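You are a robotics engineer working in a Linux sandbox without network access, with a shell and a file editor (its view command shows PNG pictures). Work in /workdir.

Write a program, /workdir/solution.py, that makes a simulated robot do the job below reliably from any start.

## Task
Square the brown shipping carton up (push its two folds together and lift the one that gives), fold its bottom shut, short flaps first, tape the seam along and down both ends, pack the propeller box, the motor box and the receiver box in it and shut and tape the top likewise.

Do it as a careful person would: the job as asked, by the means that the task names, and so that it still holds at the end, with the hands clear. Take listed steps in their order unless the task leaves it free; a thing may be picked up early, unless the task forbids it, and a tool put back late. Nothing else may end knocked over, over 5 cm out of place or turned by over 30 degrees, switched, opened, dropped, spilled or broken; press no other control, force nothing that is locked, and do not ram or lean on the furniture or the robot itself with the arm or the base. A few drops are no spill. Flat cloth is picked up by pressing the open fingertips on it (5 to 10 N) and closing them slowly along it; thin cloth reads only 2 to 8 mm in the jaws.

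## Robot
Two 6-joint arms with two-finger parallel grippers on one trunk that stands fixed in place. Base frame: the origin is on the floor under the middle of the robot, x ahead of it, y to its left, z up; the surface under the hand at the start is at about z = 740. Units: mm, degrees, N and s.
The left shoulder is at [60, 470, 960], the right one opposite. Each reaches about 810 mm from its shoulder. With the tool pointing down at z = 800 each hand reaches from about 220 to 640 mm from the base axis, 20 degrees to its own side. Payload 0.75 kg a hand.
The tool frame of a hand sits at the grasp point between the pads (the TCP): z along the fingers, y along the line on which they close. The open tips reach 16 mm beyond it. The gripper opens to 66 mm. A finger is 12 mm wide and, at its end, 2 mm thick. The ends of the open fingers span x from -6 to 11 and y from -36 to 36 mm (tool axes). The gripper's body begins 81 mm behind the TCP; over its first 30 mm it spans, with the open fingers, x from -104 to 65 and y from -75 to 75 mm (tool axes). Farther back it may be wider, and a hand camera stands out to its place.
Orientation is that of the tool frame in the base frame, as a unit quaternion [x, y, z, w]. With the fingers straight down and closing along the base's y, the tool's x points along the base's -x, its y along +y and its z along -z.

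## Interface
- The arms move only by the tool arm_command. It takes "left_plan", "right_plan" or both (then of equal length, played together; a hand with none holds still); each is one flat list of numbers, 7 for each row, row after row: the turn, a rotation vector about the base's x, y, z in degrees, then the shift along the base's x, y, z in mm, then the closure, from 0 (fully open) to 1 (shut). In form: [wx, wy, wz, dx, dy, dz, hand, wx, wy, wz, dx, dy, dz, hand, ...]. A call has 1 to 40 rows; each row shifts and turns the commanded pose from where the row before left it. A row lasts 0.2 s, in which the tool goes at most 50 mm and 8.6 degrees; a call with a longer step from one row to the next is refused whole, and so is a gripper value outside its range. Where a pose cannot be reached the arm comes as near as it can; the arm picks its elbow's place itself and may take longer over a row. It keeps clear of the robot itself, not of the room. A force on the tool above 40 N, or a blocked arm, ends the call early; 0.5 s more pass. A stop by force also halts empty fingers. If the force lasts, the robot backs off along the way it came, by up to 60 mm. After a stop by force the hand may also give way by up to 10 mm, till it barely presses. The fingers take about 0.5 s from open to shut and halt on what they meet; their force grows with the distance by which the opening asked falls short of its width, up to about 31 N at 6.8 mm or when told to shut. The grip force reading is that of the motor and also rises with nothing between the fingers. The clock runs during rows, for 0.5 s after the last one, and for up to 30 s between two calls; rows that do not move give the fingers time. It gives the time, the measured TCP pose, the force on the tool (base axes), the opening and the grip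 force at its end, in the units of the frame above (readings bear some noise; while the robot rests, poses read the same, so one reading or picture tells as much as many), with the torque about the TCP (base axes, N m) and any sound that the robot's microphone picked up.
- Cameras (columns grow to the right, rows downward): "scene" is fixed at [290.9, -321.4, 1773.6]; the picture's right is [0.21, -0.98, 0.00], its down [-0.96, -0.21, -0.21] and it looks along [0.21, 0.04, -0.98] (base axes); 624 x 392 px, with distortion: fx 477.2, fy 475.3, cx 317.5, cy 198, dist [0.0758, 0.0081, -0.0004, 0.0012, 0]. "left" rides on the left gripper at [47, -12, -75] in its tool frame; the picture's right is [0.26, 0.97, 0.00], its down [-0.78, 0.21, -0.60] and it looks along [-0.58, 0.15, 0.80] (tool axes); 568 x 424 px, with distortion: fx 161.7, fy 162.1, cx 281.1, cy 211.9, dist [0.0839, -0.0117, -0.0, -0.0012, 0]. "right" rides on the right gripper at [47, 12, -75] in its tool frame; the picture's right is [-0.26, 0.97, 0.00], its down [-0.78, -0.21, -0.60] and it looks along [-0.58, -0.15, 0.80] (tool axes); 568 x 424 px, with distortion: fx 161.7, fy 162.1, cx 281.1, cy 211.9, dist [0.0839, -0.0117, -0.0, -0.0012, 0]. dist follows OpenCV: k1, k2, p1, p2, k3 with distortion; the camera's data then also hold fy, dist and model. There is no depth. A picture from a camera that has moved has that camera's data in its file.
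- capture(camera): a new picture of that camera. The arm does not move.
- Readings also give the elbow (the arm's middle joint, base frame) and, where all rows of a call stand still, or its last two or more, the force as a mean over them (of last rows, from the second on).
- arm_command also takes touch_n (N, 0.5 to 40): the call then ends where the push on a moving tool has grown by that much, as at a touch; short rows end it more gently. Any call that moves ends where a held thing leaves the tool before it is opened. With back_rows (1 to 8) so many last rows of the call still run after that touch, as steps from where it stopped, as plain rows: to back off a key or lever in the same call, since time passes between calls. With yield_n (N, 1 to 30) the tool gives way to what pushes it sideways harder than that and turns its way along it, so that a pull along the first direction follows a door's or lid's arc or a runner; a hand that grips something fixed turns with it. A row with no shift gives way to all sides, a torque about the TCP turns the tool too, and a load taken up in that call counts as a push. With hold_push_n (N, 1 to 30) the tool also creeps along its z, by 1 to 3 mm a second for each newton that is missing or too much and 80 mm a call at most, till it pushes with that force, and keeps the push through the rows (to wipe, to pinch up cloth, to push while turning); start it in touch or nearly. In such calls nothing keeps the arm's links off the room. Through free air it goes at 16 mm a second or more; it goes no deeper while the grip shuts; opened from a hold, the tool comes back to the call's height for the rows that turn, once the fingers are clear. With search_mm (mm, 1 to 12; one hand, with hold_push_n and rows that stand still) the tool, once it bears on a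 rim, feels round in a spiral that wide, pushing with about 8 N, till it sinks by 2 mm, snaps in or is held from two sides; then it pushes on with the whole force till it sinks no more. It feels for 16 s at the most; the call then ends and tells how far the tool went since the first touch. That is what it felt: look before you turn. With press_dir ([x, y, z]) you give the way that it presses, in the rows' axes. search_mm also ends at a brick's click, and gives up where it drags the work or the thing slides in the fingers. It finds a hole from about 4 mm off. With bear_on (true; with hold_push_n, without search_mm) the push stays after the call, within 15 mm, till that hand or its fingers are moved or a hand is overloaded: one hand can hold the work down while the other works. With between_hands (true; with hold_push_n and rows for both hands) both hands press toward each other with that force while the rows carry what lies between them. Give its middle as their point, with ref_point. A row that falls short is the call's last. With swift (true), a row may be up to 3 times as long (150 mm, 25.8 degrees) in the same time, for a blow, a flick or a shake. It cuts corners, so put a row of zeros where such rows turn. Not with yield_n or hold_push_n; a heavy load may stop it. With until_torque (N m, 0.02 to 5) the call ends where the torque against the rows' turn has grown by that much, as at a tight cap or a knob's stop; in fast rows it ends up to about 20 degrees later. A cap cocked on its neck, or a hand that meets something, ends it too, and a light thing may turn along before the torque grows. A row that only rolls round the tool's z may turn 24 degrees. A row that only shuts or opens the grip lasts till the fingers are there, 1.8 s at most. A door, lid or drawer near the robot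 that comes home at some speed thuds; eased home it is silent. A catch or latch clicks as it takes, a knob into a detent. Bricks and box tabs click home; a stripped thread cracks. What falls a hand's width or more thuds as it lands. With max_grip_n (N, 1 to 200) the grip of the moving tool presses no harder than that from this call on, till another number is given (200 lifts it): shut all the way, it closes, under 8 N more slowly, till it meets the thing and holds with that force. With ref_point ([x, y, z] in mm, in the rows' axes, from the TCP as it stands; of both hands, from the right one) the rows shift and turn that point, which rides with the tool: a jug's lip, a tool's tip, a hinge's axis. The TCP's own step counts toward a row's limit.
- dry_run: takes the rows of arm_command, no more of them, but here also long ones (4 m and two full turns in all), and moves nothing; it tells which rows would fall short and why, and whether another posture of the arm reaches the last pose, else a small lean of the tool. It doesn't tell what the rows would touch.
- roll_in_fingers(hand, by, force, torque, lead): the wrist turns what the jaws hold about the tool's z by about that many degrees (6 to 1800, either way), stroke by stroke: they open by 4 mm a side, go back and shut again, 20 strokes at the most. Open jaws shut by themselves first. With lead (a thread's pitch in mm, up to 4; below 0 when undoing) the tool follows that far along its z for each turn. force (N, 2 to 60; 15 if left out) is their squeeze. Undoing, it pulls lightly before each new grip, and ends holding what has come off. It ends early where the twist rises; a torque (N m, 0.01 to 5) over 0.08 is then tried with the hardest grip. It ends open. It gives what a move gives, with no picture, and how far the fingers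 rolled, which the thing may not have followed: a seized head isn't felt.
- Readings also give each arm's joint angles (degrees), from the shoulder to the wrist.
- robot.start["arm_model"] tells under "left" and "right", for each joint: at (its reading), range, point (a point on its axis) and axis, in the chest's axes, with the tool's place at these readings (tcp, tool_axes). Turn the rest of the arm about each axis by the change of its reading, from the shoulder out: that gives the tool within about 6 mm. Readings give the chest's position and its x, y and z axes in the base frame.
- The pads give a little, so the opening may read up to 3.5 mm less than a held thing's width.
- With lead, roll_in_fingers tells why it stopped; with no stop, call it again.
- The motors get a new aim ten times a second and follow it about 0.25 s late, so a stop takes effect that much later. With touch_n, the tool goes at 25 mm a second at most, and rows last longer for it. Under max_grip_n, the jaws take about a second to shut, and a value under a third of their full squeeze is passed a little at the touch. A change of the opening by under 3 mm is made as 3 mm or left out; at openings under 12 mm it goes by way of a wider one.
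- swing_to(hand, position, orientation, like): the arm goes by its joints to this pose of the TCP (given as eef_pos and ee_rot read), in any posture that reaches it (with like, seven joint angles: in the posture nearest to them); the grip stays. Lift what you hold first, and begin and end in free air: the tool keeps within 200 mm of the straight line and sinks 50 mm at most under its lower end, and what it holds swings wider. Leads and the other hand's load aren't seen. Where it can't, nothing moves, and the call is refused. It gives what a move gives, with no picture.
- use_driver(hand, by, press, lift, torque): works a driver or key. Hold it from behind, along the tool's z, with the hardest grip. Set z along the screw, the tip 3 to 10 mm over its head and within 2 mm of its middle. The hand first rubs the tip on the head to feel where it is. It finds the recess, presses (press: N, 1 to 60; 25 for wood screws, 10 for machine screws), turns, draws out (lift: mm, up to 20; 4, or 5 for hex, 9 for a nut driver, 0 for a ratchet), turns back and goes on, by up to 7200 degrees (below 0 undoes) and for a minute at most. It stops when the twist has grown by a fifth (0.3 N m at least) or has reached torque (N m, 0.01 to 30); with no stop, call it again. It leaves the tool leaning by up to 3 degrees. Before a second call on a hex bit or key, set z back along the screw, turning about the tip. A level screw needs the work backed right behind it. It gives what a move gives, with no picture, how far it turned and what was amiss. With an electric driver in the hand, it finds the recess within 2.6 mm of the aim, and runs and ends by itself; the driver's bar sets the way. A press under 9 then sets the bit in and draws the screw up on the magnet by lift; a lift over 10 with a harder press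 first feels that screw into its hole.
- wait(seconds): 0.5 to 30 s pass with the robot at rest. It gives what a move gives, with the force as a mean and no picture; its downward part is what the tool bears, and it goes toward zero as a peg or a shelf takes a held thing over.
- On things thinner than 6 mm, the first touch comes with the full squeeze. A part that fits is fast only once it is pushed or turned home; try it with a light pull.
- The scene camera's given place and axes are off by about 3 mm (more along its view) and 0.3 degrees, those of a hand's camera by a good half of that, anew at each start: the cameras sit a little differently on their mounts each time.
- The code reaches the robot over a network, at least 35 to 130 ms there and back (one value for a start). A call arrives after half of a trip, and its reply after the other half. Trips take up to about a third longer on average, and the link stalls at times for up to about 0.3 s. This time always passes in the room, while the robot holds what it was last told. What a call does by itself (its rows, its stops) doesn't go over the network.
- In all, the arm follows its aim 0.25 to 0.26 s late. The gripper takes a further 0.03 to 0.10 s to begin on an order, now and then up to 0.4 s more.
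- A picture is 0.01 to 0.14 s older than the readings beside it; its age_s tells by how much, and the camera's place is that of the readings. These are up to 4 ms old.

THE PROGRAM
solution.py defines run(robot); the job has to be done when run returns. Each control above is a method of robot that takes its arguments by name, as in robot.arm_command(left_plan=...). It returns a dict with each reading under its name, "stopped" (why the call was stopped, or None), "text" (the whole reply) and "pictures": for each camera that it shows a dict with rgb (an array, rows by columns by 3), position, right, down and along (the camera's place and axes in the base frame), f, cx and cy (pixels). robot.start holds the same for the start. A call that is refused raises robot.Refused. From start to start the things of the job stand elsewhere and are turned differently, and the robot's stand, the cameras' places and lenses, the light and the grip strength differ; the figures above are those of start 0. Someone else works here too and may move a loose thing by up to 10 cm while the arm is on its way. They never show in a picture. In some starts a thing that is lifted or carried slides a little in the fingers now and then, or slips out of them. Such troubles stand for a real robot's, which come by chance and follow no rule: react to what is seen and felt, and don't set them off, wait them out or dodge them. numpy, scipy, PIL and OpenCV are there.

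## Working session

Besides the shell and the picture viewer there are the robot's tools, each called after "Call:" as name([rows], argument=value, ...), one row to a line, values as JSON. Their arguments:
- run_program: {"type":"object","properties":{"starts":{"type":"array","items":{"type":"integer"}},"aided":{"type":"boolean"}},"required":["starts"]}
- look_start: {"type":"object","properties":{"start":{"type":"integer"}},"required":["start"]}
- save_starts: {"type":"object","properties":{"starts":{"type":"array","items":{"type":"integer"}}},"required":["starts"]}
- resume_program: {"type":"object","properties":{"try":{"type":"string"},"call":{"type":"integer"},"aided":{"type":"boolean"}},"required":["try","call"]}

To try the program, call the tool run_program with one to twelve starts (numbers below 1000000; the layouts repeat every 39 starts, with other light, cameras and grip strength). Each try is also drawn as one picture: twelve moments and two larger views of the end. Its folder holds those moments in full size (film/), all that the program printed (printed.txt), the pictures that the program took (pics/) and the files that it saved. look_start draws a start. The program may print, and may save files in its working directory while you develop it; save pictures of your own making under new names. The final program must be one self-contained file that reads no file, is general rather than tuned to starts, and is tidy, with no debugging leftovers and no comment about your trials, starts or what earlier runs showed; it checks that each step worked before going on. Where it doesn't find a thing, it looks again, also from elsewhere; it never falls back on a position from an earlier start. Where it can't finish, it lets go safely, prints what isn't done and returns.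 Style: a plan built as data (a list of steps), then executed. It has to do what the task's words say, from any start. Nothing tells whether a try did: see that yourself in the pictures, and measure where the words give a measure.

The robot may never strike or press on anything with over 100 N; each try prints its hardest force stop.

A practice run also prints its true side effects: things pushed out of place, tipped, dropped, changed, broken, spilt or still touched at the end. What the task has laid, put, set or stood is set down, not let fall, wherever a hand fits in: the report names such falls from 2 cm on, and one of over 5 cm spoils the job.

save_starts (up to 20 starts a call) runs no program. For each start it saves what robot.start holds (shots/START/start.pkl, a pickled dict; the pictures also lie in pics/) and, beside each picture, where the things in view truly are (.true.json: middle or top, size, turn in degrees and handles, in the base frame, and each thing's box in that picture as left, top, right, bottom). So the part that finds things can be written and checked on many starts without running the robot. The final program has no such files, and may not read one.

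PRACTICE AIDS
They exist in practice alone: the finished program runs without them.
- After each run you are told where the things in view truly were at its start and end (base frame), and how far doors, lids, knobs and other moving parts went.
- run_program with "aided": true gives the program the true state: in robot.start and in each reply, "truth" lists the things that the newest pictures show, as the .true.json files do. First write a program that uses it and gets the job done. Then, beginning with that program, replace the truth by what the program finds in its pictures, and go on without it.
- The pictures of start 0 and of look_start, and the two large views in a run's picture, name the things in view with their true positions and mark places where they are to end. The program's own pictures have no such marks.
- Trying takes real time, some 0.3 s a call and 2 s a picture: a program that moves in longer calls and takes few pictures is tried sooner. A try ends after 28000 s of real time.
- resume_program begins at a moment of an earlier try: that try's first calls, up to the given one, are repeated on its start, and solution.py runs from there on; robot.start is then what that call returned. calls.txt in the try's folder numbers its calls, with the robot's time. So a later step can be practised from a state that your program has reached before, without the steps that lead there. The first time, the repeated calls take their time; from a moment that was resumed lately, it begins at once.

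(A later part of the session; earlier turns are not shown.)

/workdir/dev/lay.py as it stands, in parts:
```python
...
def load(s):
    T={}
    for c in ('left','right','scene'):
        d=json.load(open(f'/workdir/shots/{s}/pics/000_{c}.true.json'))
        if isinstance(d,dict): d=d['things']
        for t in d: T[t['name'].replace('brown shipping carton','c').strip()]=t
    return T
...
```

View /workdir/v/a.png

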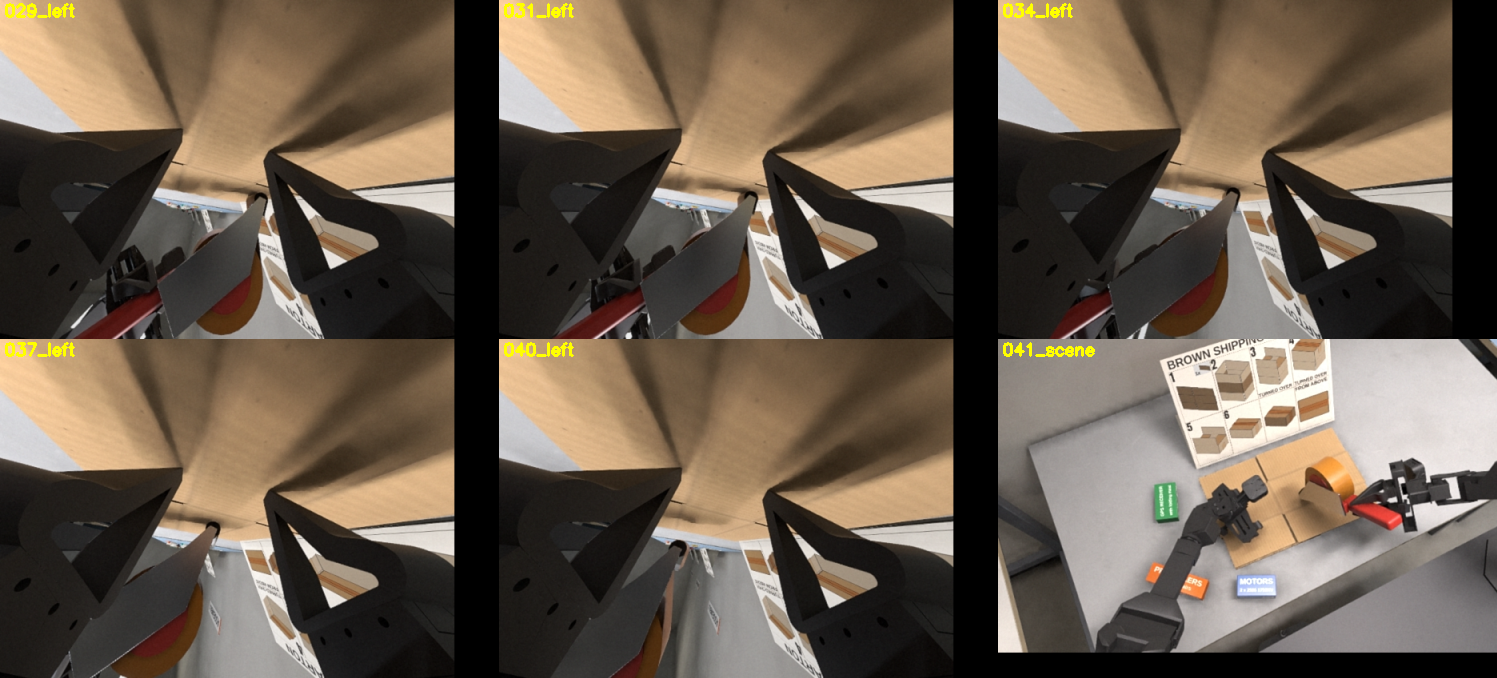

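```bash
cd /workdir; ls; cat dev/lib.py; cat dev/mo.py; cat solution.py
```

```text
dev
pics
runs
shots
solution.py
start0
v
import json, math, pickle, re
import numpy as np, cv2
from scipy.spatial.transform import Rotation as Rot
np.set_printoptions(precision=1, suppress=True, linewidth=160)
A=np.array
X,Y,Z=np.eye(3)
TABLE=740.
def unit(v):
    v=np.asarray(v,float); return v/np.linalg.norm(v)
def rot(axis,deg): return Rot.from_rotvec(unit(axis)*math.radians(deg)).as_matrix()
def rz(d): return rot(Z,d)
DOWN=A([[-1.,0,0],[0,1,0],[0,0,-1]])
def frame(z,y=None,x=None):
    z=unit(z)
    if y is not None:
        y=np.asarray(y,float); y=unit(y-z*(y@z)); x=np.cross(y,z)
    else:
        x=np.asarray(x,float); x=unit(x-z*(x@z)); y=np.cross(z,x)
    return np.column_stack([x,y,z])
def rotvec(R): return np.degrees(Rot.from_matrix(R).as_rotvec())
SH={'left':A([60,470,960.]),'right':A([60,-470,960.])}
UP=math.hypot(59.5,300); UPA=math.degrees(math.atan2(59.5,300)); FORE=300.; HAND=199.8
def ik(hand,p,R,flip=False):
    """joint angles q1,q2,q4,q5,q6,q7 (right-arm signs); None when out of reach"""
    w=p-HAND*R[:,2]-SH[hand]
    q1=math.degrees(math.atan2(w[1],w[0])); r=math.hypot(w[0],w[1]); d=np.linalg.norm(w)
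    if d>UP+FORE-1: return None
    a=math.degrees(math.acos((UP**2+d*d-FORE**2)/(2*UP*d)))
    e=math.degrees(math.acos((UP**2+FORE**2-d*d)/(2*UP*FORE)))
    q2=math.degrees(math.atan2(r,w[2]))-a-UPA
    q4=180-e+UPA
    F=rz(q1)@rot(Y,q2+q4)   # forearm along its z
    M=F.T@R
    q6=math.degrees(math.acos(np.clip(M[2,2],-1,1))); q5=math.degrees(math.atan2(M[1,2],M[0,2]))
    if flip: q6=-q6; q5=(q5+360)%360-180
    N=(rz(q5)@rot(Y,q6)).T@M
    q7=math.degrees(math.atan2(N[1,0],N[0,0]))
    return A([q1,q2,q4,q5,q6,q7])
def project(pic,P):
    P=np.asarray(P,float); sh=P.shape[:-1]; d=P.reshape(-1,3)-pic['position']
    z=d@pic['along']; x=d@pic['right']/z; y=d@pic['down']/z
    k1,k2,p1,p2,k3=pic['dist']; r2=x*x+y*y; k=1+k1*r2+k2*r2**2+k3*r2**3
    u=x*k+2*p1*x*y+p2*(r2+2*x*x); v=y*k+p1*(r2+2*y*y)+2*p2*x*y
    return np.stack([u*pic['f']+pic['cx'],v*pic['fy']+pic['cy']],-1).reshape(sh+(2,))
def rays(pic,uv):
    uv=np.asarray(uv,float).reshape(-1,1,2)
    K=A([[pic['f'],0,pic['cx']],[0,pic['fy'],pic['cy']],[0,0,1]])
    n=cv2.undistortPointsIter(uv,K,np.asarray(pic['dist'],float),None,None,(3,50,1e-9)).reshape(-1,2)
    d=n[:,:1]*pic['right']+n[:,1:]*pic['down']+pic['along']
    return d/np.linalg.norm(d,axis=1,keepdims=True)
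def onplane(pic,uv,z):
    d=rays(pic,uv); return pic['position']+d*((z-pic['position'][2])/d[:,2])[:,None]
def loadpic(path):
    path=path.replace('.png','')
    d=json.load(open(path+'.json'))
    for k in ('position','right','down','along','dist'): d[k]=A(d[k],float)
    d['rgb']=cv2.imread(path+'.png')[:,:,::-1].copy(); return d
class Bot:
    def __init__(s,robot,cmd=None):
        s.robot=robot; s.r=robot.start; s.truth={}
        s.cmd={h:s.pose(h) for h in SH}
        s.grip={h:(0. if s.r[h+'_width']>60 else 1.) for h in SH}
        s.note(s.r)
    def note(s,r):
        for t in r.get('truth',[]) or []: s.truth[t['name'].replace('brown shipping carton','c').strip()]=t
    def pose(s,h): return A(s.r[h+'_eef_pos'],float),Rot.from_quat(s.r[h+'_ee_rot']).as_matrix()
    def sync(s,*hs):
        for h in hs or SH: s.cmd[h]=s.pose(h)
    def pic(s,c):
        r=s.robot.capture(camera=c); s.note(r); return r['pictures'][c]
    def show(s,tag='',hs=SH):
        out=f"[{s.r['time_s']:.1f}] {tag} {(s.r['stopped'] or '')[:32]} {[(k[:22],v) for k,v in s.r.items() if 'reach' in k or 'short' in k] or ''}"
        for h in hs:
            p,R=s.pose(h); e=p-s.cmd[h][0]
            out+=f"\n    {h[0]} p{p} e{e} er{rotvec(R@s.cmd[h][1].T)} F{A(s.r.get(h+'_mean force',s.r[h+'_wrist_force']))} T{np.round(A(s.r[h+'_ft_torque'])*1000).astype(int)} w{s.r[h+'_width']} g{s.r[h+'_finger_force']}"
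        for k in s.r:
            if 'sound' in k or 'heard' in k: out+=f'\n    {k}: {s.r[k]}'
        print(out)
    def move(s,left=None,right=None,v=30.,w=8.,hold=0,tag='',**kw):
        """left/right: list of waypoints (p,R,grip), None = unchanged; equal lengths"""
        plans={h:(p if isinstance(p,list) else [p]) for h,p in (('left',left),('right',right)) if p is not None}
        n=max(len(p) for p in plans.values()); rows={h:[] for h in plans}; c0=dict(s.cmd)
        for i in range(n):
            seg={}; k=1
            for h,pl in plans.items():
                wp=tuple(pl[min(i,len(pl)-1)])+(None,None)
                p0,R0=s.cmd[h]; p=p0 if wp[0] is None else A(wp[0],float); R=R0 if wp[1] is None else wp[1]
                if wp[2] is not None: s.grip[h]=wp[2]
                seg[h]=(rotvec(R@R0.T),p-p0); s.cmd[h]=(p,R)
                k=max(k,math.ceil(np.linalg.norm(p-p0)/v-1e-6),math.ceil(np.linalg.norm(seg[h][0])/w-1e-6))
            for h in plans: rows[h]+=[list(seg[h][0]/k)+list(seg[h][1]/k)+[s.grip[h]]]*k
        for h in plans: rows[h]+=[[0]*6+[s.grip[h]]]*hold
        N=len(rows[h])
        for i in range(0,N,40):
            s.r=s.robot.arm_command(**{h+'_plan':[float(x) for r in rows[h][i:i+40] for x in r] for h in plans},**kw); s.note(s.r)
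            if s.r['stopped']: break
        if s.r['stopped']:
            m=re.search(r'row (\d+)',s.r['stopped'])
            if m and "row's line" in s.r['stopped']:
                j=i+int(m.group(1))-1
                for h in plans:
                    p,R=c0[h]
                    for r in rows[h][:j]: p=p+r[3:6]; R=Rot.from_rotvec(np.radians(r[:3])).as_matrix()@R
                    r=A(rows[h][min(j,N-1)]); d=r[3:6]; t=((s.pose(h)[0]-p)@d)/(d@d) if d@d>1e-9 else 0
                    s.cmd[h]=(p+t*d,Rot.from_rotvec(np.radians(r[:3]*np.clip(t,0,1))).as_matrix()@R)
            else: print('   STOP',s.r['stopped']); s.sync(*plans)
        if tag is not None: s.show(tag,plans)
        return s.r
    def swing(s,h,p,R,like=None):
        kw={} if like is None else {'like':like}
        s.r=s.robot.swing_to(hand=h,position=[float(x) for x in p],orientation=[float(x) for x in Rot.from_matrix(R).as_quat()],**kw)
        s.cmd[h]=(A(p,float),R); s.show('swing',[h]); return s.r
    def wait(s,t):
        s.r=s.robot.wait(seconds=t); s.note(s.r); return s.r
    def angles(s):
        return {k[2:]:t['now'] for k,t in s.truth.items() if 'now' in t}
    def tr(s,*cams):
        s.truth={}
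        for c in cams or ('scene',): s.pic(c)
        c=s.truth.get('c',{}); sh=lambda k:''.join(w[0] for w in k.split()).upper().replace('F','f',1) if k.startswith('front') else ''.join(w[0] for w in k.split()).upper()
        print('    truth',*[c[k] for k in ('centre','yaw','tilt') if k in c],' '.join(f'{sh(k)}={v:.1f}' for k,v in sorted(s.angles().items(),key=lambda kv:kv[0].split()[1:]+[kv[0]])))
        g=s.truth.get('red tape gun')
        if g and getattr(s,'gun',False): print('    gun',g['centre'],g['yaw'],g['tilt'],g.get('handles'))
        o=[k for k in s.truth if not k.startswith('c') and k not in ('red tape gun','leaflet','motor box','propeller box','receiver box')]
        for k in o: print('    ',s.truth[k])
    def p(s,h): return s.cmd[h][0].copy()
    def R(s,h): return s.cmd[h][1].copy()
    def by(s,h,d,**kw): return s.move(**{h:(s.p(h)+d,)},**kw)
    def touch(s,h,d,n=5,v=4,**kw): return s.move(**{h:(s.p(h)+d,)},v=v,touch_n=n,**kw)
    def save(s,name='state'): pickle.dump((s.cmd,s.grip),open(f'{name}.pkl','wb'))
import sys, builtins
def quiet():
    sys.stdout=open('log.txt','w',buffering=1)
cs=lambda a:(math.cos(math.radians(a)),math.sin(math.radians(a)))
def boxpts(x,y,z,step=14):
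    g=[np.linspace(a,b,max(2,int(abs(b-a)/step)+2)) for a,b in (x,y,z)]
    P=np.stack(np.meshgrid(*g,indexing='ij'),-1).reshape(-1,3)
    m=np.zeros(len(P),bool)
    for i in range(3): m|=(P[:,i]==g[i][0])|(P[:,i]==g[i][-1])
    return P[m]
def handpts(h,w=0):
    P=[]; sg=-1 if h=='left' else 1
    for s in (1,-1):
        for z in np.linspace(16,-60,9):
            t=2+.45*(16-z); hw=6+.29*(16-z)
            P+=[[x,s*(w/2+y),z] for x in (-hw,0,hw) for y in (0,t)]
        P+=list(boxpts((-28,28),(s*w/2,s*(w/2+36)),(-60,-81)))
    P+=list(boxpts((-35,35),(-78,78),(-81,-105)))+list(boxpts((-104,-55),(-22,22),(-100,-145)))+list(boxpts((-60,-30),(-20,20),(-105,-140)))
    P+=list(boxpts((35,65),(sg*12-15,sg*12+15),(-65,-100)))+list(boxpts((-32,32),(-35,35),(-105,-215)))
    return A(P)
def world(h,p,R,w=0): return p+handpts(h,w)@R.T
from scipy.spatial import cKDTree
def gap(a,b): return cKDTree(a).query(b)[0].min()
def qq(h,p,R):
    q=ik(h,A(p,float),R); return None if q is None else np.round(q).astype(int)
def fk(h,q,jac=False):
    R1=rz(q[0]); R2=R1@rot(Y,q[1]); e=SH[h]+R2@A([59.5,0,300]); R3=R2@rot(Y,q[2]); w=e+R3[:,2]*FORE
    R4=R3@rz(q[3]); R5=R4@rot(Y,q[4]); R=R5@rz(q[5]); p=w+HAND*R[:,2]
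    if not jac: return p,R
    ax=[Z,R1[:,1],R1[:,1],R3[:,2],R4[:,1],R[:,2]]; o=[SH[h],SH[h],e,w,w,w]
    return p,R,A([np.r_[np.cross(a,p-b)/1000,a] for a,b in zip(ax,o)]).T
import sys; sys.path.insert(0,'/workdir/dev')
from lib import *
DB=A([.12,.58,.47,.22,.25,.18]); SAG=A([0,.7,.5,0,0,0])
LIM=A([[-175,175],[-104,70],[2,178],[-175,175],[-105,126],[-175,175.]])
def wrap(a): return (a+180)%360-180
def ikn(h,p,R,near):
    qs=[ik(h,A(p,float),R,f) for f in (False,True)]
    if qs[0] is None: return None
    return min(qs,key=lambda q:abs(wrap(q-near)[3:]).sum())
class Arm:
    def __init__(s,h,r):
        s.h=h; s.read(r); s.bias=SAG.copy(); s.side=np.zeros(6); s.cmd=fk(h,s.q-SAG); s.goal=(s.p,s.R); s.qg=s.q.copy(); s.grip=0.
    def read(s,r):
        h=s.h; s.p=A(r[h+'_eef_pos'],float); s.R=Rot.from_quat(r[h+'_ee_rot']).as_matrix()
        j=A(r[h+'_joint angles'])[[0,1,3,4,5,6]]*([-1,1,1,-1,1,-1] if h=='left' else 1)
        q=ikn(h,s.p,s.R,j); s.q=j if q is None else q
        s.w=r[h+'_width']; s.F=A(r[h+'_wrist_force']); s.T=A(r[h+'_ft_torque']); s.g=r[h+'_finger_force']
    def row(s,p,R):
        q=ikn(s.h,p,R,s.qg)
        if q is None or (q<LIM[:,0]).any() or (q>LIM[:,1]).any() or abs(q-s.qg).max()>60: raise ValueError(f'{s.h} cannot reach {p} {q} from {s.qg}')
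        s.side=np.clip(s.side+wrap(q-s.qg)/.08,-1,1); s.qg=q; s.goal=(p,R)
        c=fk(s.h,q-s.bias+DB*s.side); r=list(rotvec(c[1]@s.cmd[1].T))+list(c[0]-s.cmd[0])+[s.grip]; s.cmd=c
        return r
    def learn(s):
        e=wrap(s.q-s.qg); s.bias=s.bias+.5*e*(abs(s.side)>.9)
        if abs(s.q[4])<15: s.bias[[3,5]]=0
        s.goal=(s.p,s.R); s.qg=s.q.copy()
class Mo(Bot):
    def __init__(s,robot,state=None):
        s.robot=robot; s.r=robot.start; s.truth={}; s.note(s.r); s.a={h:Arm(h,s.r) for h in SH}; s.want={h:s.a[h].goal for h in SH}; s.n=0
        if state: s.a,s.want=pickle.load(open(state,'rb'))
    def save(s,name='state'): pickle.dump((s.a,s.want),open(f'{name}.pkl','wb'))
    def p(s,h): return s.want[h][0].copy()
    def R(s,h): return s.want[h][1].copy()
    def err(s,h): return s.a[h].p-s.want[h][0]
    def show(s,tag='',hs=SH):
        out=f"[{s.r['time_s']:.1f}] {tag} {(s.r['stopped'] or '')[:70]} {[(k[:22],v) for k,v in s.r.items() if 'reach' in k or 'short' in k or 'sound' in k or 'heard' in k] or ''}"
        for h in hs:
            a=s.a[h]; out+=f"{'' if len(hs)==1 else chr(10)+'   '} {h[0]} p{a.p} e{s.err(h)} er{rotvec(a.R@s.want[h][1].T)} F{a.F} T{np.round(a.T*100).astype(int)} w{a.w} g{a.g}"
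        print(out)
    def move(s,left=None,right=None,v=30.,w=6.5,hold=0,tag='',free='',**kw):
        plans={h:(p if isinstance(p,list) else [p]) for h,p in (('left',left),('right',right)) if p is not None}
        rows={h:[] for h in plans}
        for i in range(max(len(p) for p in plans.values())):
            seg={}; k=1
            for h,pl in plans.items():
                a=s.a[h]; wp=tuple(pl[min(i,len(pl)-1)])+(None,None); p0,R0=a.goal
                p=s.p(h) if wp[0] is None else A(wp[0],float); R=s.R(h) if wp[1] is None else wp[1]; s.want[h]=(p,R)
                if wp[2] is not None: a.grip=wp[2]
                rv=rotvec(R@R0.T); seg[h]=(p0,R0,p-p0,rv)
                k=max(k,math.ceil(np.linalg.norm(p-p0)/v-1e-6),math.ceil(np.linalg.norm(rv)/w-1e-6))
            for h,(p0,R0,d,rv) in seg.items():
                for t in np.arange(1,k+1)/k: rows[h].append(s.a[h].row(p0+t*d,Rot.from_rotvec(np.radians(rv*t)).as_matrix()@R0))
        for h in plans: rows[h]+=[[0]*6+[s.a[h].grip]]*hold
        for i in range(0,len(rows[h]),40):
            s.r=s.robot.arm_command(**{h+'_plan':[float(x) for r in rows[h][i:i+40] for x in r] for h in plans},**kw); s.note(s.r)
            if s.r['stopped']: break
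        for h in SH: s.a[h].read(s.r)
        if tag is not None or s.r['stopped']: s.show(tag,plans)
        for h in plans:
            a=s.a[h]
            if s.r['stopped']: a.cmd=a.goal=s.want[h]=(a.p,a.R); a.qg=a.q.copy(); a.side[:]=0
            elif h[0] in free: a.learn()
        return s.r
    def go(s,left=None,right=None,tol=2,n=3,tag='',**kw):
        hs=[h for h,p in (('left',left),('right',right)) if p is not None]
        s.move(left,right,free='lr',tag=None,**kw)
        for i in range(n):
            bad=[h for h in hs if np.linalg.norm(s.err(h))>tol]
            if not bad: break
            s.move(**{h:(None,) for h in bad},v=3,free='lr',tag=None)
        if tag is not None: s.show(f'{tag} ({i})',hs)
    def by(s,h,d,**kw): return s.move(**{h:(s.p(h)+d,)},**kw)
    def grip(s,h,g,hold=3,**kw):
        a=s.a[h]; a.grip=g; s.r=s.robot.arm_command(**{h+'_plan':([0.]*6+[float(g)])*hold},**kw); s.note(s.r); a.read(s.r); s.show('grip',[h])
ROLLER=A([141.5,-50.5,0]); GRIP=A([-45,-17,0.])
def gunpose(roller,t,psi):
    k,s=cs(psi); gx=-(k*t+s*Z); gy=-s*t+k*Z; G=np.column_stack([gx,gy,np.cross(gx,gy)])
    return roller+G@(GRIP-ROLLER),G@DOWN
def line(h,wps,q=None,n=8):
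    out=[]
    for (p0,R0),(p1,R1) in zip(wps,wps[1:]):
        rv=rotvec(R1@R0.T)
        for t in np.linspace(0,1,n+1):
            p=p0+t*(p1-p0); R=Rot.from_rotvec(np.radians(rv*t)).as_matrix()@R0
            q=ik(h,p,R) if q is None else ikn(h,p,R,q); out.append(q)
            if q is None: return out
    return out
def guntool(i):
    k,s=cs(i); return frame([k,0,-s],y=Y)
def gunpose(roller,t,psi,T=None,grip=GRIP):
    k,s=cs(psi); gx=-(k*t+s*Z); gy=-s*t+k*Z; G=np.column_stack([gx,gy,np.cross(gx,gy)])
    return roller+G@(grip-ROLLER),G@(guntool(57) if T is None else T)
def guntruth(g,guess):
    from scipy.optimize import least_squares
    c=A(g['centre']); hd=A(g['handles'][0])
    def f(x):
        G=Rot.from_rotvec(x).as_matrix()@guess
        return np.r_[c+G@[-93.5,-17,0]-hd,(math.degrees(math.acos(np.clip(G[2,2],-1,1)))-g['tilt'])*1.6,x*3]
    G=Rot.from_rotvec(least_squares(f,np.zeros(3)+.01).x).as_matrix()@guess
    return c,G
def gunrep(b,T=None):
    g=b.truth.get('red tape gun')
    if not g: return
    a=b.a['right']; T=guntool(57) if T is None else T; c,G=guntruth(g,a.R@T.T)
    print('    roller',c+G@ROLLER,'axis',np.round(G[:,2]*100),'psi %.0f'%math.degrees(math.atan2(-G[2,0],G[2,1])),'tcp in gun',G.T@(a.p-c),'slip',rotvec(G.T@a.R@T.T))
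import sys; sys.path.insert(0,'/workdir/dev')
from mo import *
def run(robot):
    quiet(); b=Mo(robot)
    G=rz(-9); p0=A([499,-507,769])+G@GRIP; R0=G@guntool(90); t=-X
    RL=frame([0,-.5,-.85],y=[1,0,0])
    b.go(left=(A([470,10,830]),RL,0),right=(p0+Z*110,R0,.2))
    b.go(right=(p0,),v=12); b.tr('right'); gunrep(b)
    b.grip('right',1,5); b.tr('right'); gunrep(b)
    b.by("right",Z*170,v=15); b.tr('right'); gunrep(b)
    b.move(right=[gunpose(A([560,-170,850.]),t,45)],v=20,w=5); b.tr('right'); gunrep(b)
    b.move(left=(A([470,10,775]),)); b.move(left=(A([470,10,752]),),v=3)
    b.go(right=gunpose(A([560,-170,790.]),t,45),v=10); b.tr('left','right'); gunrep(b); b.save()
    for z in (770,760,750):
        b.move(right=gunpose(A([560,-170,z]),t,45),v=3); b.tr('left'); gunrep(b)
    for x in (540,510,470):
        b.move(right=gunpose(A([x,-170,750]),t,45),v=5); b.tr('left','scene'); gunrep(b)
    b.move(right=gunpose(A([440,-170,800]),t,45),v=5); b.tr('left','scene'); gunrep(b); b.save('s2')
```

```bash
cd /workdir; ls runs; cat runs/024_start25/log.txt | cut -c1-220; ls runs/024_start25/pics | head -60; cat dev/crop.py dev/mont.py; ls v | tail -30
```

```text
003_start3
004_start3
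005_start3
006_start3
007_start3
008_start3
009_start3
010_start20
011_start20
012_start20
013_start25
014_start25
015_start25
016_start25
016_start3
017_start25
018_start25
019_start25
020_start25
021_start25
022_start25
023_start25
024_start25
[6.9]  (2)  
    l p[471.   10.9 828.5] e[ 1.   0.9 -1.5] er[0.4 0.1 0.1] F[-2.5  1.7 -4.3] T[-20 -12  14] w65.9 g0.1
    r p[ 453.6 -516.5  879.5] e[1.7 0.3 0.5] er[-0.1 -0.2  0.2] F[-4.9  0.3  1.6] T[-3 19  8] w53.0 g0.0
[9.4]  (0)   r p[ 450.8 -515.4  768.1] e[-1.1  1.4 -0.9] er[ 0.1 -0.   0.1] F[ 1.2 -0.1  4.1] T[ 4 22 -2] w53.0 g0.1
    truth [496.0, -22.0, 742.0] -94.0 0 BBF=0.0 fBF=0.0 LBF=0.0 BTF=0.0 fTF=0.0 LTF=0.0 BW=178.0 LW=2.0
    roller [ 631.5 -577.9  769. ] axis [  0.  -0. 100.] psi 79 tcp in gun [-46.4 -15.4  -0.9] slip [ 0.2 33.  -0.4]
[11.3] grip   r p[ 450.5 -515.7  767.1] e[-1.4  1.1 -1.9] er[ 0.3 -0.1 -0.2] F[1.8 0.1 6. ] T[-2 13  0] w23.0 g22.5
    truth [496.0, -22.0, 742.0] -94.0 0 BBF=0.0 fBF=0.0 LBF=0.0 BTF=0.0 fTF=0.0 LTF=0.0 RTF=-0.0 BW=178.0 LW=2.0
    roller [ 631.  -579.6  769. ] axis [  0.  -0. 100.] psi 79 tcp in gun [-47.2 -17.9  -1.9] slip [ 0.2 32.9  0.6]
[14.4]    r p[ 450.4 -518.1  932.1] e[-1.5 -1.3 -6.9] er[-0.   0.9  0.1] F[  2.7  -1.1 -10.2] T[-2  8 -3] w21.8 g23.2
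    truth [496.0, -22.0, 742.0] -94.0 0 BBF=0.0 fBF=0.0 LBF=0.0 RBF=-0.0 BTF=0.0 fTF=0.0 LTF=0.0 BW=178.0 LW=2.0 RW=2.0
    roller [ 598.8 -562.   806.3] axis [66.  1. 75.] psi 93 tcp in gun [-55.1 -17.   -2.2] slip [ 5.8 -6.9 -4.2]
[18.6]    r p[ 447.2 -169.4 1000. ] e[-4.6  0.6 -5.6] er[-0.5  1.8 -0. ] F[-0.9 -1.   1.3] T[-2 32 22] w21.8 g23.3
    truth [496.0, -22.0, 742.0] -94.0 0 BBF=0.0 fBF=0.0 LBF=0.0 BTF=0.0 fTF=0.0 LTF=0.0 BW=178.0 LW=2.0
    roller [ 568.  -144.5  842.9] axis [ 14. -99.  -3.] psi 42 tcp in gun [-55.3 -16.    2.4] slip [ 3.8 -7.5 -4.7]
[19.6]    l p[470.1  10.  777.8] e[0.1 0.  2.8] er[0.1 0.  0.1] F[ 2.3 -0.9  3.7] T[ 15  14 -12] w65.9 g0.1
[21.8]    l p[472.8   5.8 763. ] e[ 2.8 -4.2 11. ] er[-0.9 -0.7 -0.1] F[-5.   5.4  9.9] T[ 19  26 -26] w65.9 g0.1
[24.7]  (1)   r p[ 452.4 -170.   943.9] e[ 0.6  0.  -1.7] er[ 0.4  1.  -0.4] F[-1.7  0.7 -6.7] T[-18  35 -15] w21.8 g22.8
    truth BBF=0.0 fBF=0.0 LBF=0.3 BTF=0.0 fTF=0.0 LTF=0.0 BW=178.0 LW=2.0
    roller [ 575.9 -145.4  789.9] axis [ 14. -99.  -3.] psi 41 tcp in gun [-54.6 -17.3   2. ] slip [ 4.6 -7.1 -4.7]
[26.8]    r p[ 451.4 -171.7  923.8] e[-0.4 -1.7 -1.8] er[-0.1  0.3 -0.2] F[ 0.6 -0.4  0.9] T[-24  34  -5] w21.8 g22.9
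    truth BBF=0.0 fBF=0.0 LBF=0.3 BTF=0.0 fTF=0.0 LTF=0.0 BW=178.0 LW=2.0
    roller [ 574.9 -145.5  770. ] axis [ 15. -99.  -3.] psi 41 tcp in gun [-54.7 -17.4   2.1] slip [ 4.5 -7.9 -4. ]
[28.4]    r p[ 451.5 -170.6  915.6] e[-0.3 -0.6  0. ] er[-0.5 -1.1  0.4] F[-1.2 -1.5  2. ] T[-10  -1   6] w21.8 g23.3
    truth BBF=0.0 fBF=0.0 LBF=0.3 BTF=0.4 fTF=0.0 LTF=0.0 BW=178.0 LW=2.0
    roller [ 578.1 -145.7  764.7] axis [ 16. -99.  -2.] psi 40 tcp in gun [-54.2 -17.    1.9] slip [ 4.6 -7.5 -4.1]
[29.9]    r p[ 452.  -168.7  909.7] e[0.2 1.3 4.1] er[-0.8 -2.8  0.9] F[-1.7 -0.4  5.2] T[-30 -35  -7] w21.8 g23.1
    truth BBF=0.0 fBF=0.0 LBF=0.3 BTF=0.5 fTF=0.0 LTF=0.0 BW=178.0 LW=2.0
    roller [ 586.  -143.   765.4] axis [ 16. -99.  -2.] psi 37 tcp in gun [-54.4 -17.6   2. ] slip [ 3.8 -7.3 -5. ]
[31.3]    r p[ 434.1 -169.4  908.9] e[2.3 0.6 3.3] er[-0.7 -2.7  0.7] F[ 8.1  2.4 -5.4] T[-13 -32   0] w21.8 g23.1
    truth BBF=0.0 fBF=0.0 LBF=0.3 BTF=0.5 fTF=0.0 LTF=0.0 BW=178.0 LW=2.0
    roller [ 568.  -143.   764.4] axis [ 16. -99.  -2.] psi 37 tcp in gun [-54.5 -17.5   2.7] slip [ 3.9 -7.5 -5.2]
[33.2]    r p[ 402.9 -170.1  909.1] e[ 1.1 -0.1  3.5] er[-0.7 -2.6  0.6] F[ 7.6  2.6 -5.7] T[-25 -22  -3] w21.8 g23.1
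    truth BBF=0.0 fBF=0.0 LBF=0.3 BTF=0.4 fTF=0.0 LTF=0.0 BW=178.0 LW=2.0
    roller [ 537.2 -143.8  766.2] axis [ 16. -99.  -2.] psi 37 tcp in gun [-53.5 -17.1   2.5] slip [ 4.  -7.5 -5.8]
[35.5]    r p[ 364.  -169.2  909.6] e[2.2 0.8 4. ] er[-0.8 -2.4  0.6] F[ 7.2  2.9 -7. ] T[-25 -15   2] w21.8 g23.2
    truth BBF=0.0 fBF=0.0 LBF=0.3 BTF=0.4 fTF=0.0 LTF=0.0 BW=178.0 LW=2.0
    roller [ 498.1 -145.   765.3] axis [ 14. -99.  -2.] psi 37 tcp in gun [-54.2 -17.7   2.1] slip [ 3.6 -7.  -5.4]
[38.6]    r p[ 329.8 -170.8  954.3] e[-2.  -0.8 -1.3] er[-0.6  0.3  0. ] F[  8.1   5.  -10.1] T[20 24  7] w21.8 g23.0
    truth BBF=0.0 fBF=0.0 LBF=0.3 BTF=0.4 fTF=0.0 LTF=0.0 BW=178.0 LW=2.0
    roller [ 454.3 -147.7  801.5] axis [ 15. -99.  -2.] psi 41 tcp in gun [-54.1 -17.    1.7] slip [ 4.7 -7.3 -4.7]
000_left.json
000_left.png
000_right.json
000_right.png
000_scene.json
000_scene.png
007_right.json
007_right.png
010_right.json
010_right.png
012_right.json
012_right.png
015_right.json
015_right.png
021_left.json
021_left.png
022_right.json
022_right.png
024_left.json
024_left.png
026_left.json
026_left.png
029_left.json
029_left.png
031_left.json
031_left.png
032_scene.json
032_scene.png
034_left.json
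034_left.png
035_scene.json
035_scene.png
037_left.json
037_left.png
038_scene.json
038_scene.png
040_left.json
040_left.png
041_scene.json
041_scene.png
import sys,cv2,numpy as np
# crop.py out cols size  file:x,y,r ...
out,cols,S=sys.argv[1],int(sys.argv[2]),int(sys.argv[3]); ims=[]
for a in sys.argv[4:]:
    f,c=a.split(':'); x,y,r=map(int,c.split(',')); im=cv2.imread(f)
    k=S/(2*r); M=np.array([[k,0,-(x-r)*k],[0,k,-(y-r)*k]]); c=cv2.warpAffine(im,M,(S,S),flags=cv2.INTER_CUBIC)
    st=10 if r<=60 else 20 if r<=120 else 50
    for t in range((x-r)//st*st+st,x+r,st): cv2.putText(c,str(t),(int((t-x+r)*k)-10,S-8),0,0.35,(255,0,255),1); cv2.line(c,(int((t-x+r)*k),S-6),(int((t-x+r)*k),S),(255,0,255))
    for t in range((y-r)//st*st+st,y+r,st): cv2.putText(c,str(t),(8,int((t-y+r)*k)+4),0,0.35,(255,0,255),1); cv2.line(c,(0,int((t-y+r)*k)),(6,int((t-y+r)*k)),(255,0,255))
    cv2.putText(c,f.split('/')[-1][:-4],(40,16),0,0.55,(0,255,255),2); ims.append(c)
while len(ims)%cols: ims.append(ims[0]*0)
cv2.imwrite(out,np.vstack([np.hstack(ims[i:i+cols]) for i in range(0,len(ims),cols)]))
import sys,cv2,numpy as np,glob
# mont.py out cols scale files...
out,cols,sc=sys.argv[1],int(sys.argv[2]),float(sys.argv[3]); fs=sys.argv[4:]
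ims=[]
for f in fs:
    im=cv2.imread(f); c=np.zeros((424,624,3),np.uint8); im=im[:424,:624]; c[:im.shape[0],:im.shape[1]]=im
    c=cv2.resize(c,None,fx=sc,fy=sc,interpolation=cv2.INTER_CUBIC if sc>1 else cv2.INTER_AREA)
    cv2.putText(c,f.split('/')[-1][:-4],(4,16),0,0.55,(0,255,255),2); ims.append(c)
while len(ims)%cols: ims.append(ims[0]*0)
cv2.imwrite(out,np.vstack([np.hstack(ims[i:i+cols]) for i in range(0,len(ims),cols)]))
a.png
b.png
m0.png
m1.png
m2.png
m3.png
m4.png
s0.png
s1.png
s14.png
s2.png
s21.png
s27.png
s29.png
s3.png
s31.png
s32.png
s4.png
s5.png
```

```bash
cd /workdir; python3 -c "
import json
d=json.load(open('shots/25/pics/000_scene.true.json')) if True else 0
print(json.dumps(d,indent=0)[:5000].replace('\n',' '))
"; ls shots/25/pics; cat runs/024_start25/printed.txt | tail -30
```

```text
{ "time_s": 0.0, "things": [ { "name": "brown shipping carton", "centre": [ 496.0, -22.0, 742.0 ], "size": [ 240.0, 101.0, 4.0 ], "yaw": -94.0, "tilt": 0, "foot_top_z": [ 740.0, 743.0 ] }, { "name": "propeller box", "centre": [ 405.0, 236.0, 757.0 ], "size": [ 140.0, 45.0, 35.0 ], "yaw": -135.0, "tilt": 0, "foot_top_z": [ 740.0, 775.0 ], "box": [ 211, 286, 264, 327 ] }, { "name": "brown shipping carton inside", "top": [ 452.0, -19.0, 828.0 ], "size": [ 228.0, 158.0 ], "yaw": -94.0 }, { "name": "motor box", "centre": [ 308.0, 76.0, 760.0 ], "size": [ 90.0, 48.0, 40.0 ], "yaw": -116.0, "tilt": 0, "foot_top_z": [ 740.0, 780.0 ], "box": [ 299, 294, 347, 325 ] }, { "name": "receiver box", "centre": [ 609.0, 184.0, 755.0 ], "size": [ 100.0, 55.0, 30.0 ], "yaw": -19.0, "tilt": 0, "foot_top_z": [ 740.0, 770.0 ], "box": [ 195, 179, 226, 221 ] }, { "name": "brown shipping carton left bottom flap", "centre": [ 409.0, 19.0, 749.0 ], "handles": [ [ 372.0, -6.0, 750.0 ] ], "moves":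 "turns", "axis": [ -0.07, -1.0, 0.03 ], "pivot": [ 452.0, 16.0, 749.0 ], "now": 0.0, "shut_open": [ 90.0, 0.0 ], "box": [ 280, 220, 372, 289 ] }, { "name": "brown shipping carton front bottom flap", "centre": [ 402.0, -16.0, 742.0 ], "handles": [ [ 370.0, 25.0, 742.0 ] ], "moves": "turns", "axis": [ 0.07, 1.0, 0.0 ], "pivot": [ 445.0, -19.0, 742.0 ], "now": 0.0, "shut_open": [ 90.0, 0.0 ], "box": [ 281, 222, 390, 291 ] }, { "name": "brown shipping carton left wall", "centre": [ 498.0, 13.0, 749.0 ], "moves": "turns", "axis": [ -1.0, 0.07, 0.0 ], "pivot": [ 493.0, -72.0, 750.0 ], "now": 2.0, "shut_open": [ 90.0, 0.0 ], "box": [ 262, 182, 355, 251 ] }, { "name": "brown shipping carton back bottom flap", "centre": [ 391.0, -185.0, 752.0 ], "handles": [ [ 354.0, -222.0, 752.0 ] ], "moves": "turns", "axis": [ -0.07, -1.0, 0.0 ], "pivot": [ 434.0, -188.0, 752.0 ], "now": 0.0, "shut_open": [ 90.0, 0.0 ], "box": [ 357, 203, 430, 258 ] }, { "name": "brown shipping carton back wall", "centre": [ 485.0, -192.0, 752.0 ], "moves": "turns", "axis": [ -1.0, 0.07, 0.0 ], "pivot": [ 477.0, -311.0, 750.0 ], "now": 178.0, "shut_open": [ 90.0, 0.0 ], "box": [ 335, 141, 442, 221 ] }, { "name": "brown shipping carton left top flap", "centre": [ 588.0, 7.0, 749.0 ], "handles": [ [ 623.0, 4.0, 749.0 ] ], "moves": "turns", "axis": [ 0.07, 1.0, -0.03 ], "pivot": [ 545.0, 10.0, 749.0 ], "now": 0.0, "shut_open": [ 90.0, 0.0 ], "box": [ 250, 150, 335, 211 ] }, { "name": "brown shipping carton front top flap", "centre": [ 590.0, -29.0, 742.0 ], "handles": [ [ 624.0, -31.0, 742.0 ] ], "moves": "turns", "axis": [ -0.07, -1.0, 0.0 ], "pivot": [ 547.0, -26.0, 742.0 ], "now": 0.0, "shut_open": [ 90.0, 0.0 ], "box": [ 250, 149, 337, 206 ] } ] }
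000_left.json
000_left.png
000_left.true.json
000_right.json
000_right.png
000_right.true.json
000_scene.json
000_scene.png
000_scene.true.json
```

```bash
cd /workdir; P=runs/024_start25/pics; python3 dev/mont.py v/a.png 2 1.3 $P/007_right.png $P/015_right.png $P/024_left.png $P/037_left.png
```

```text
(no output)
```

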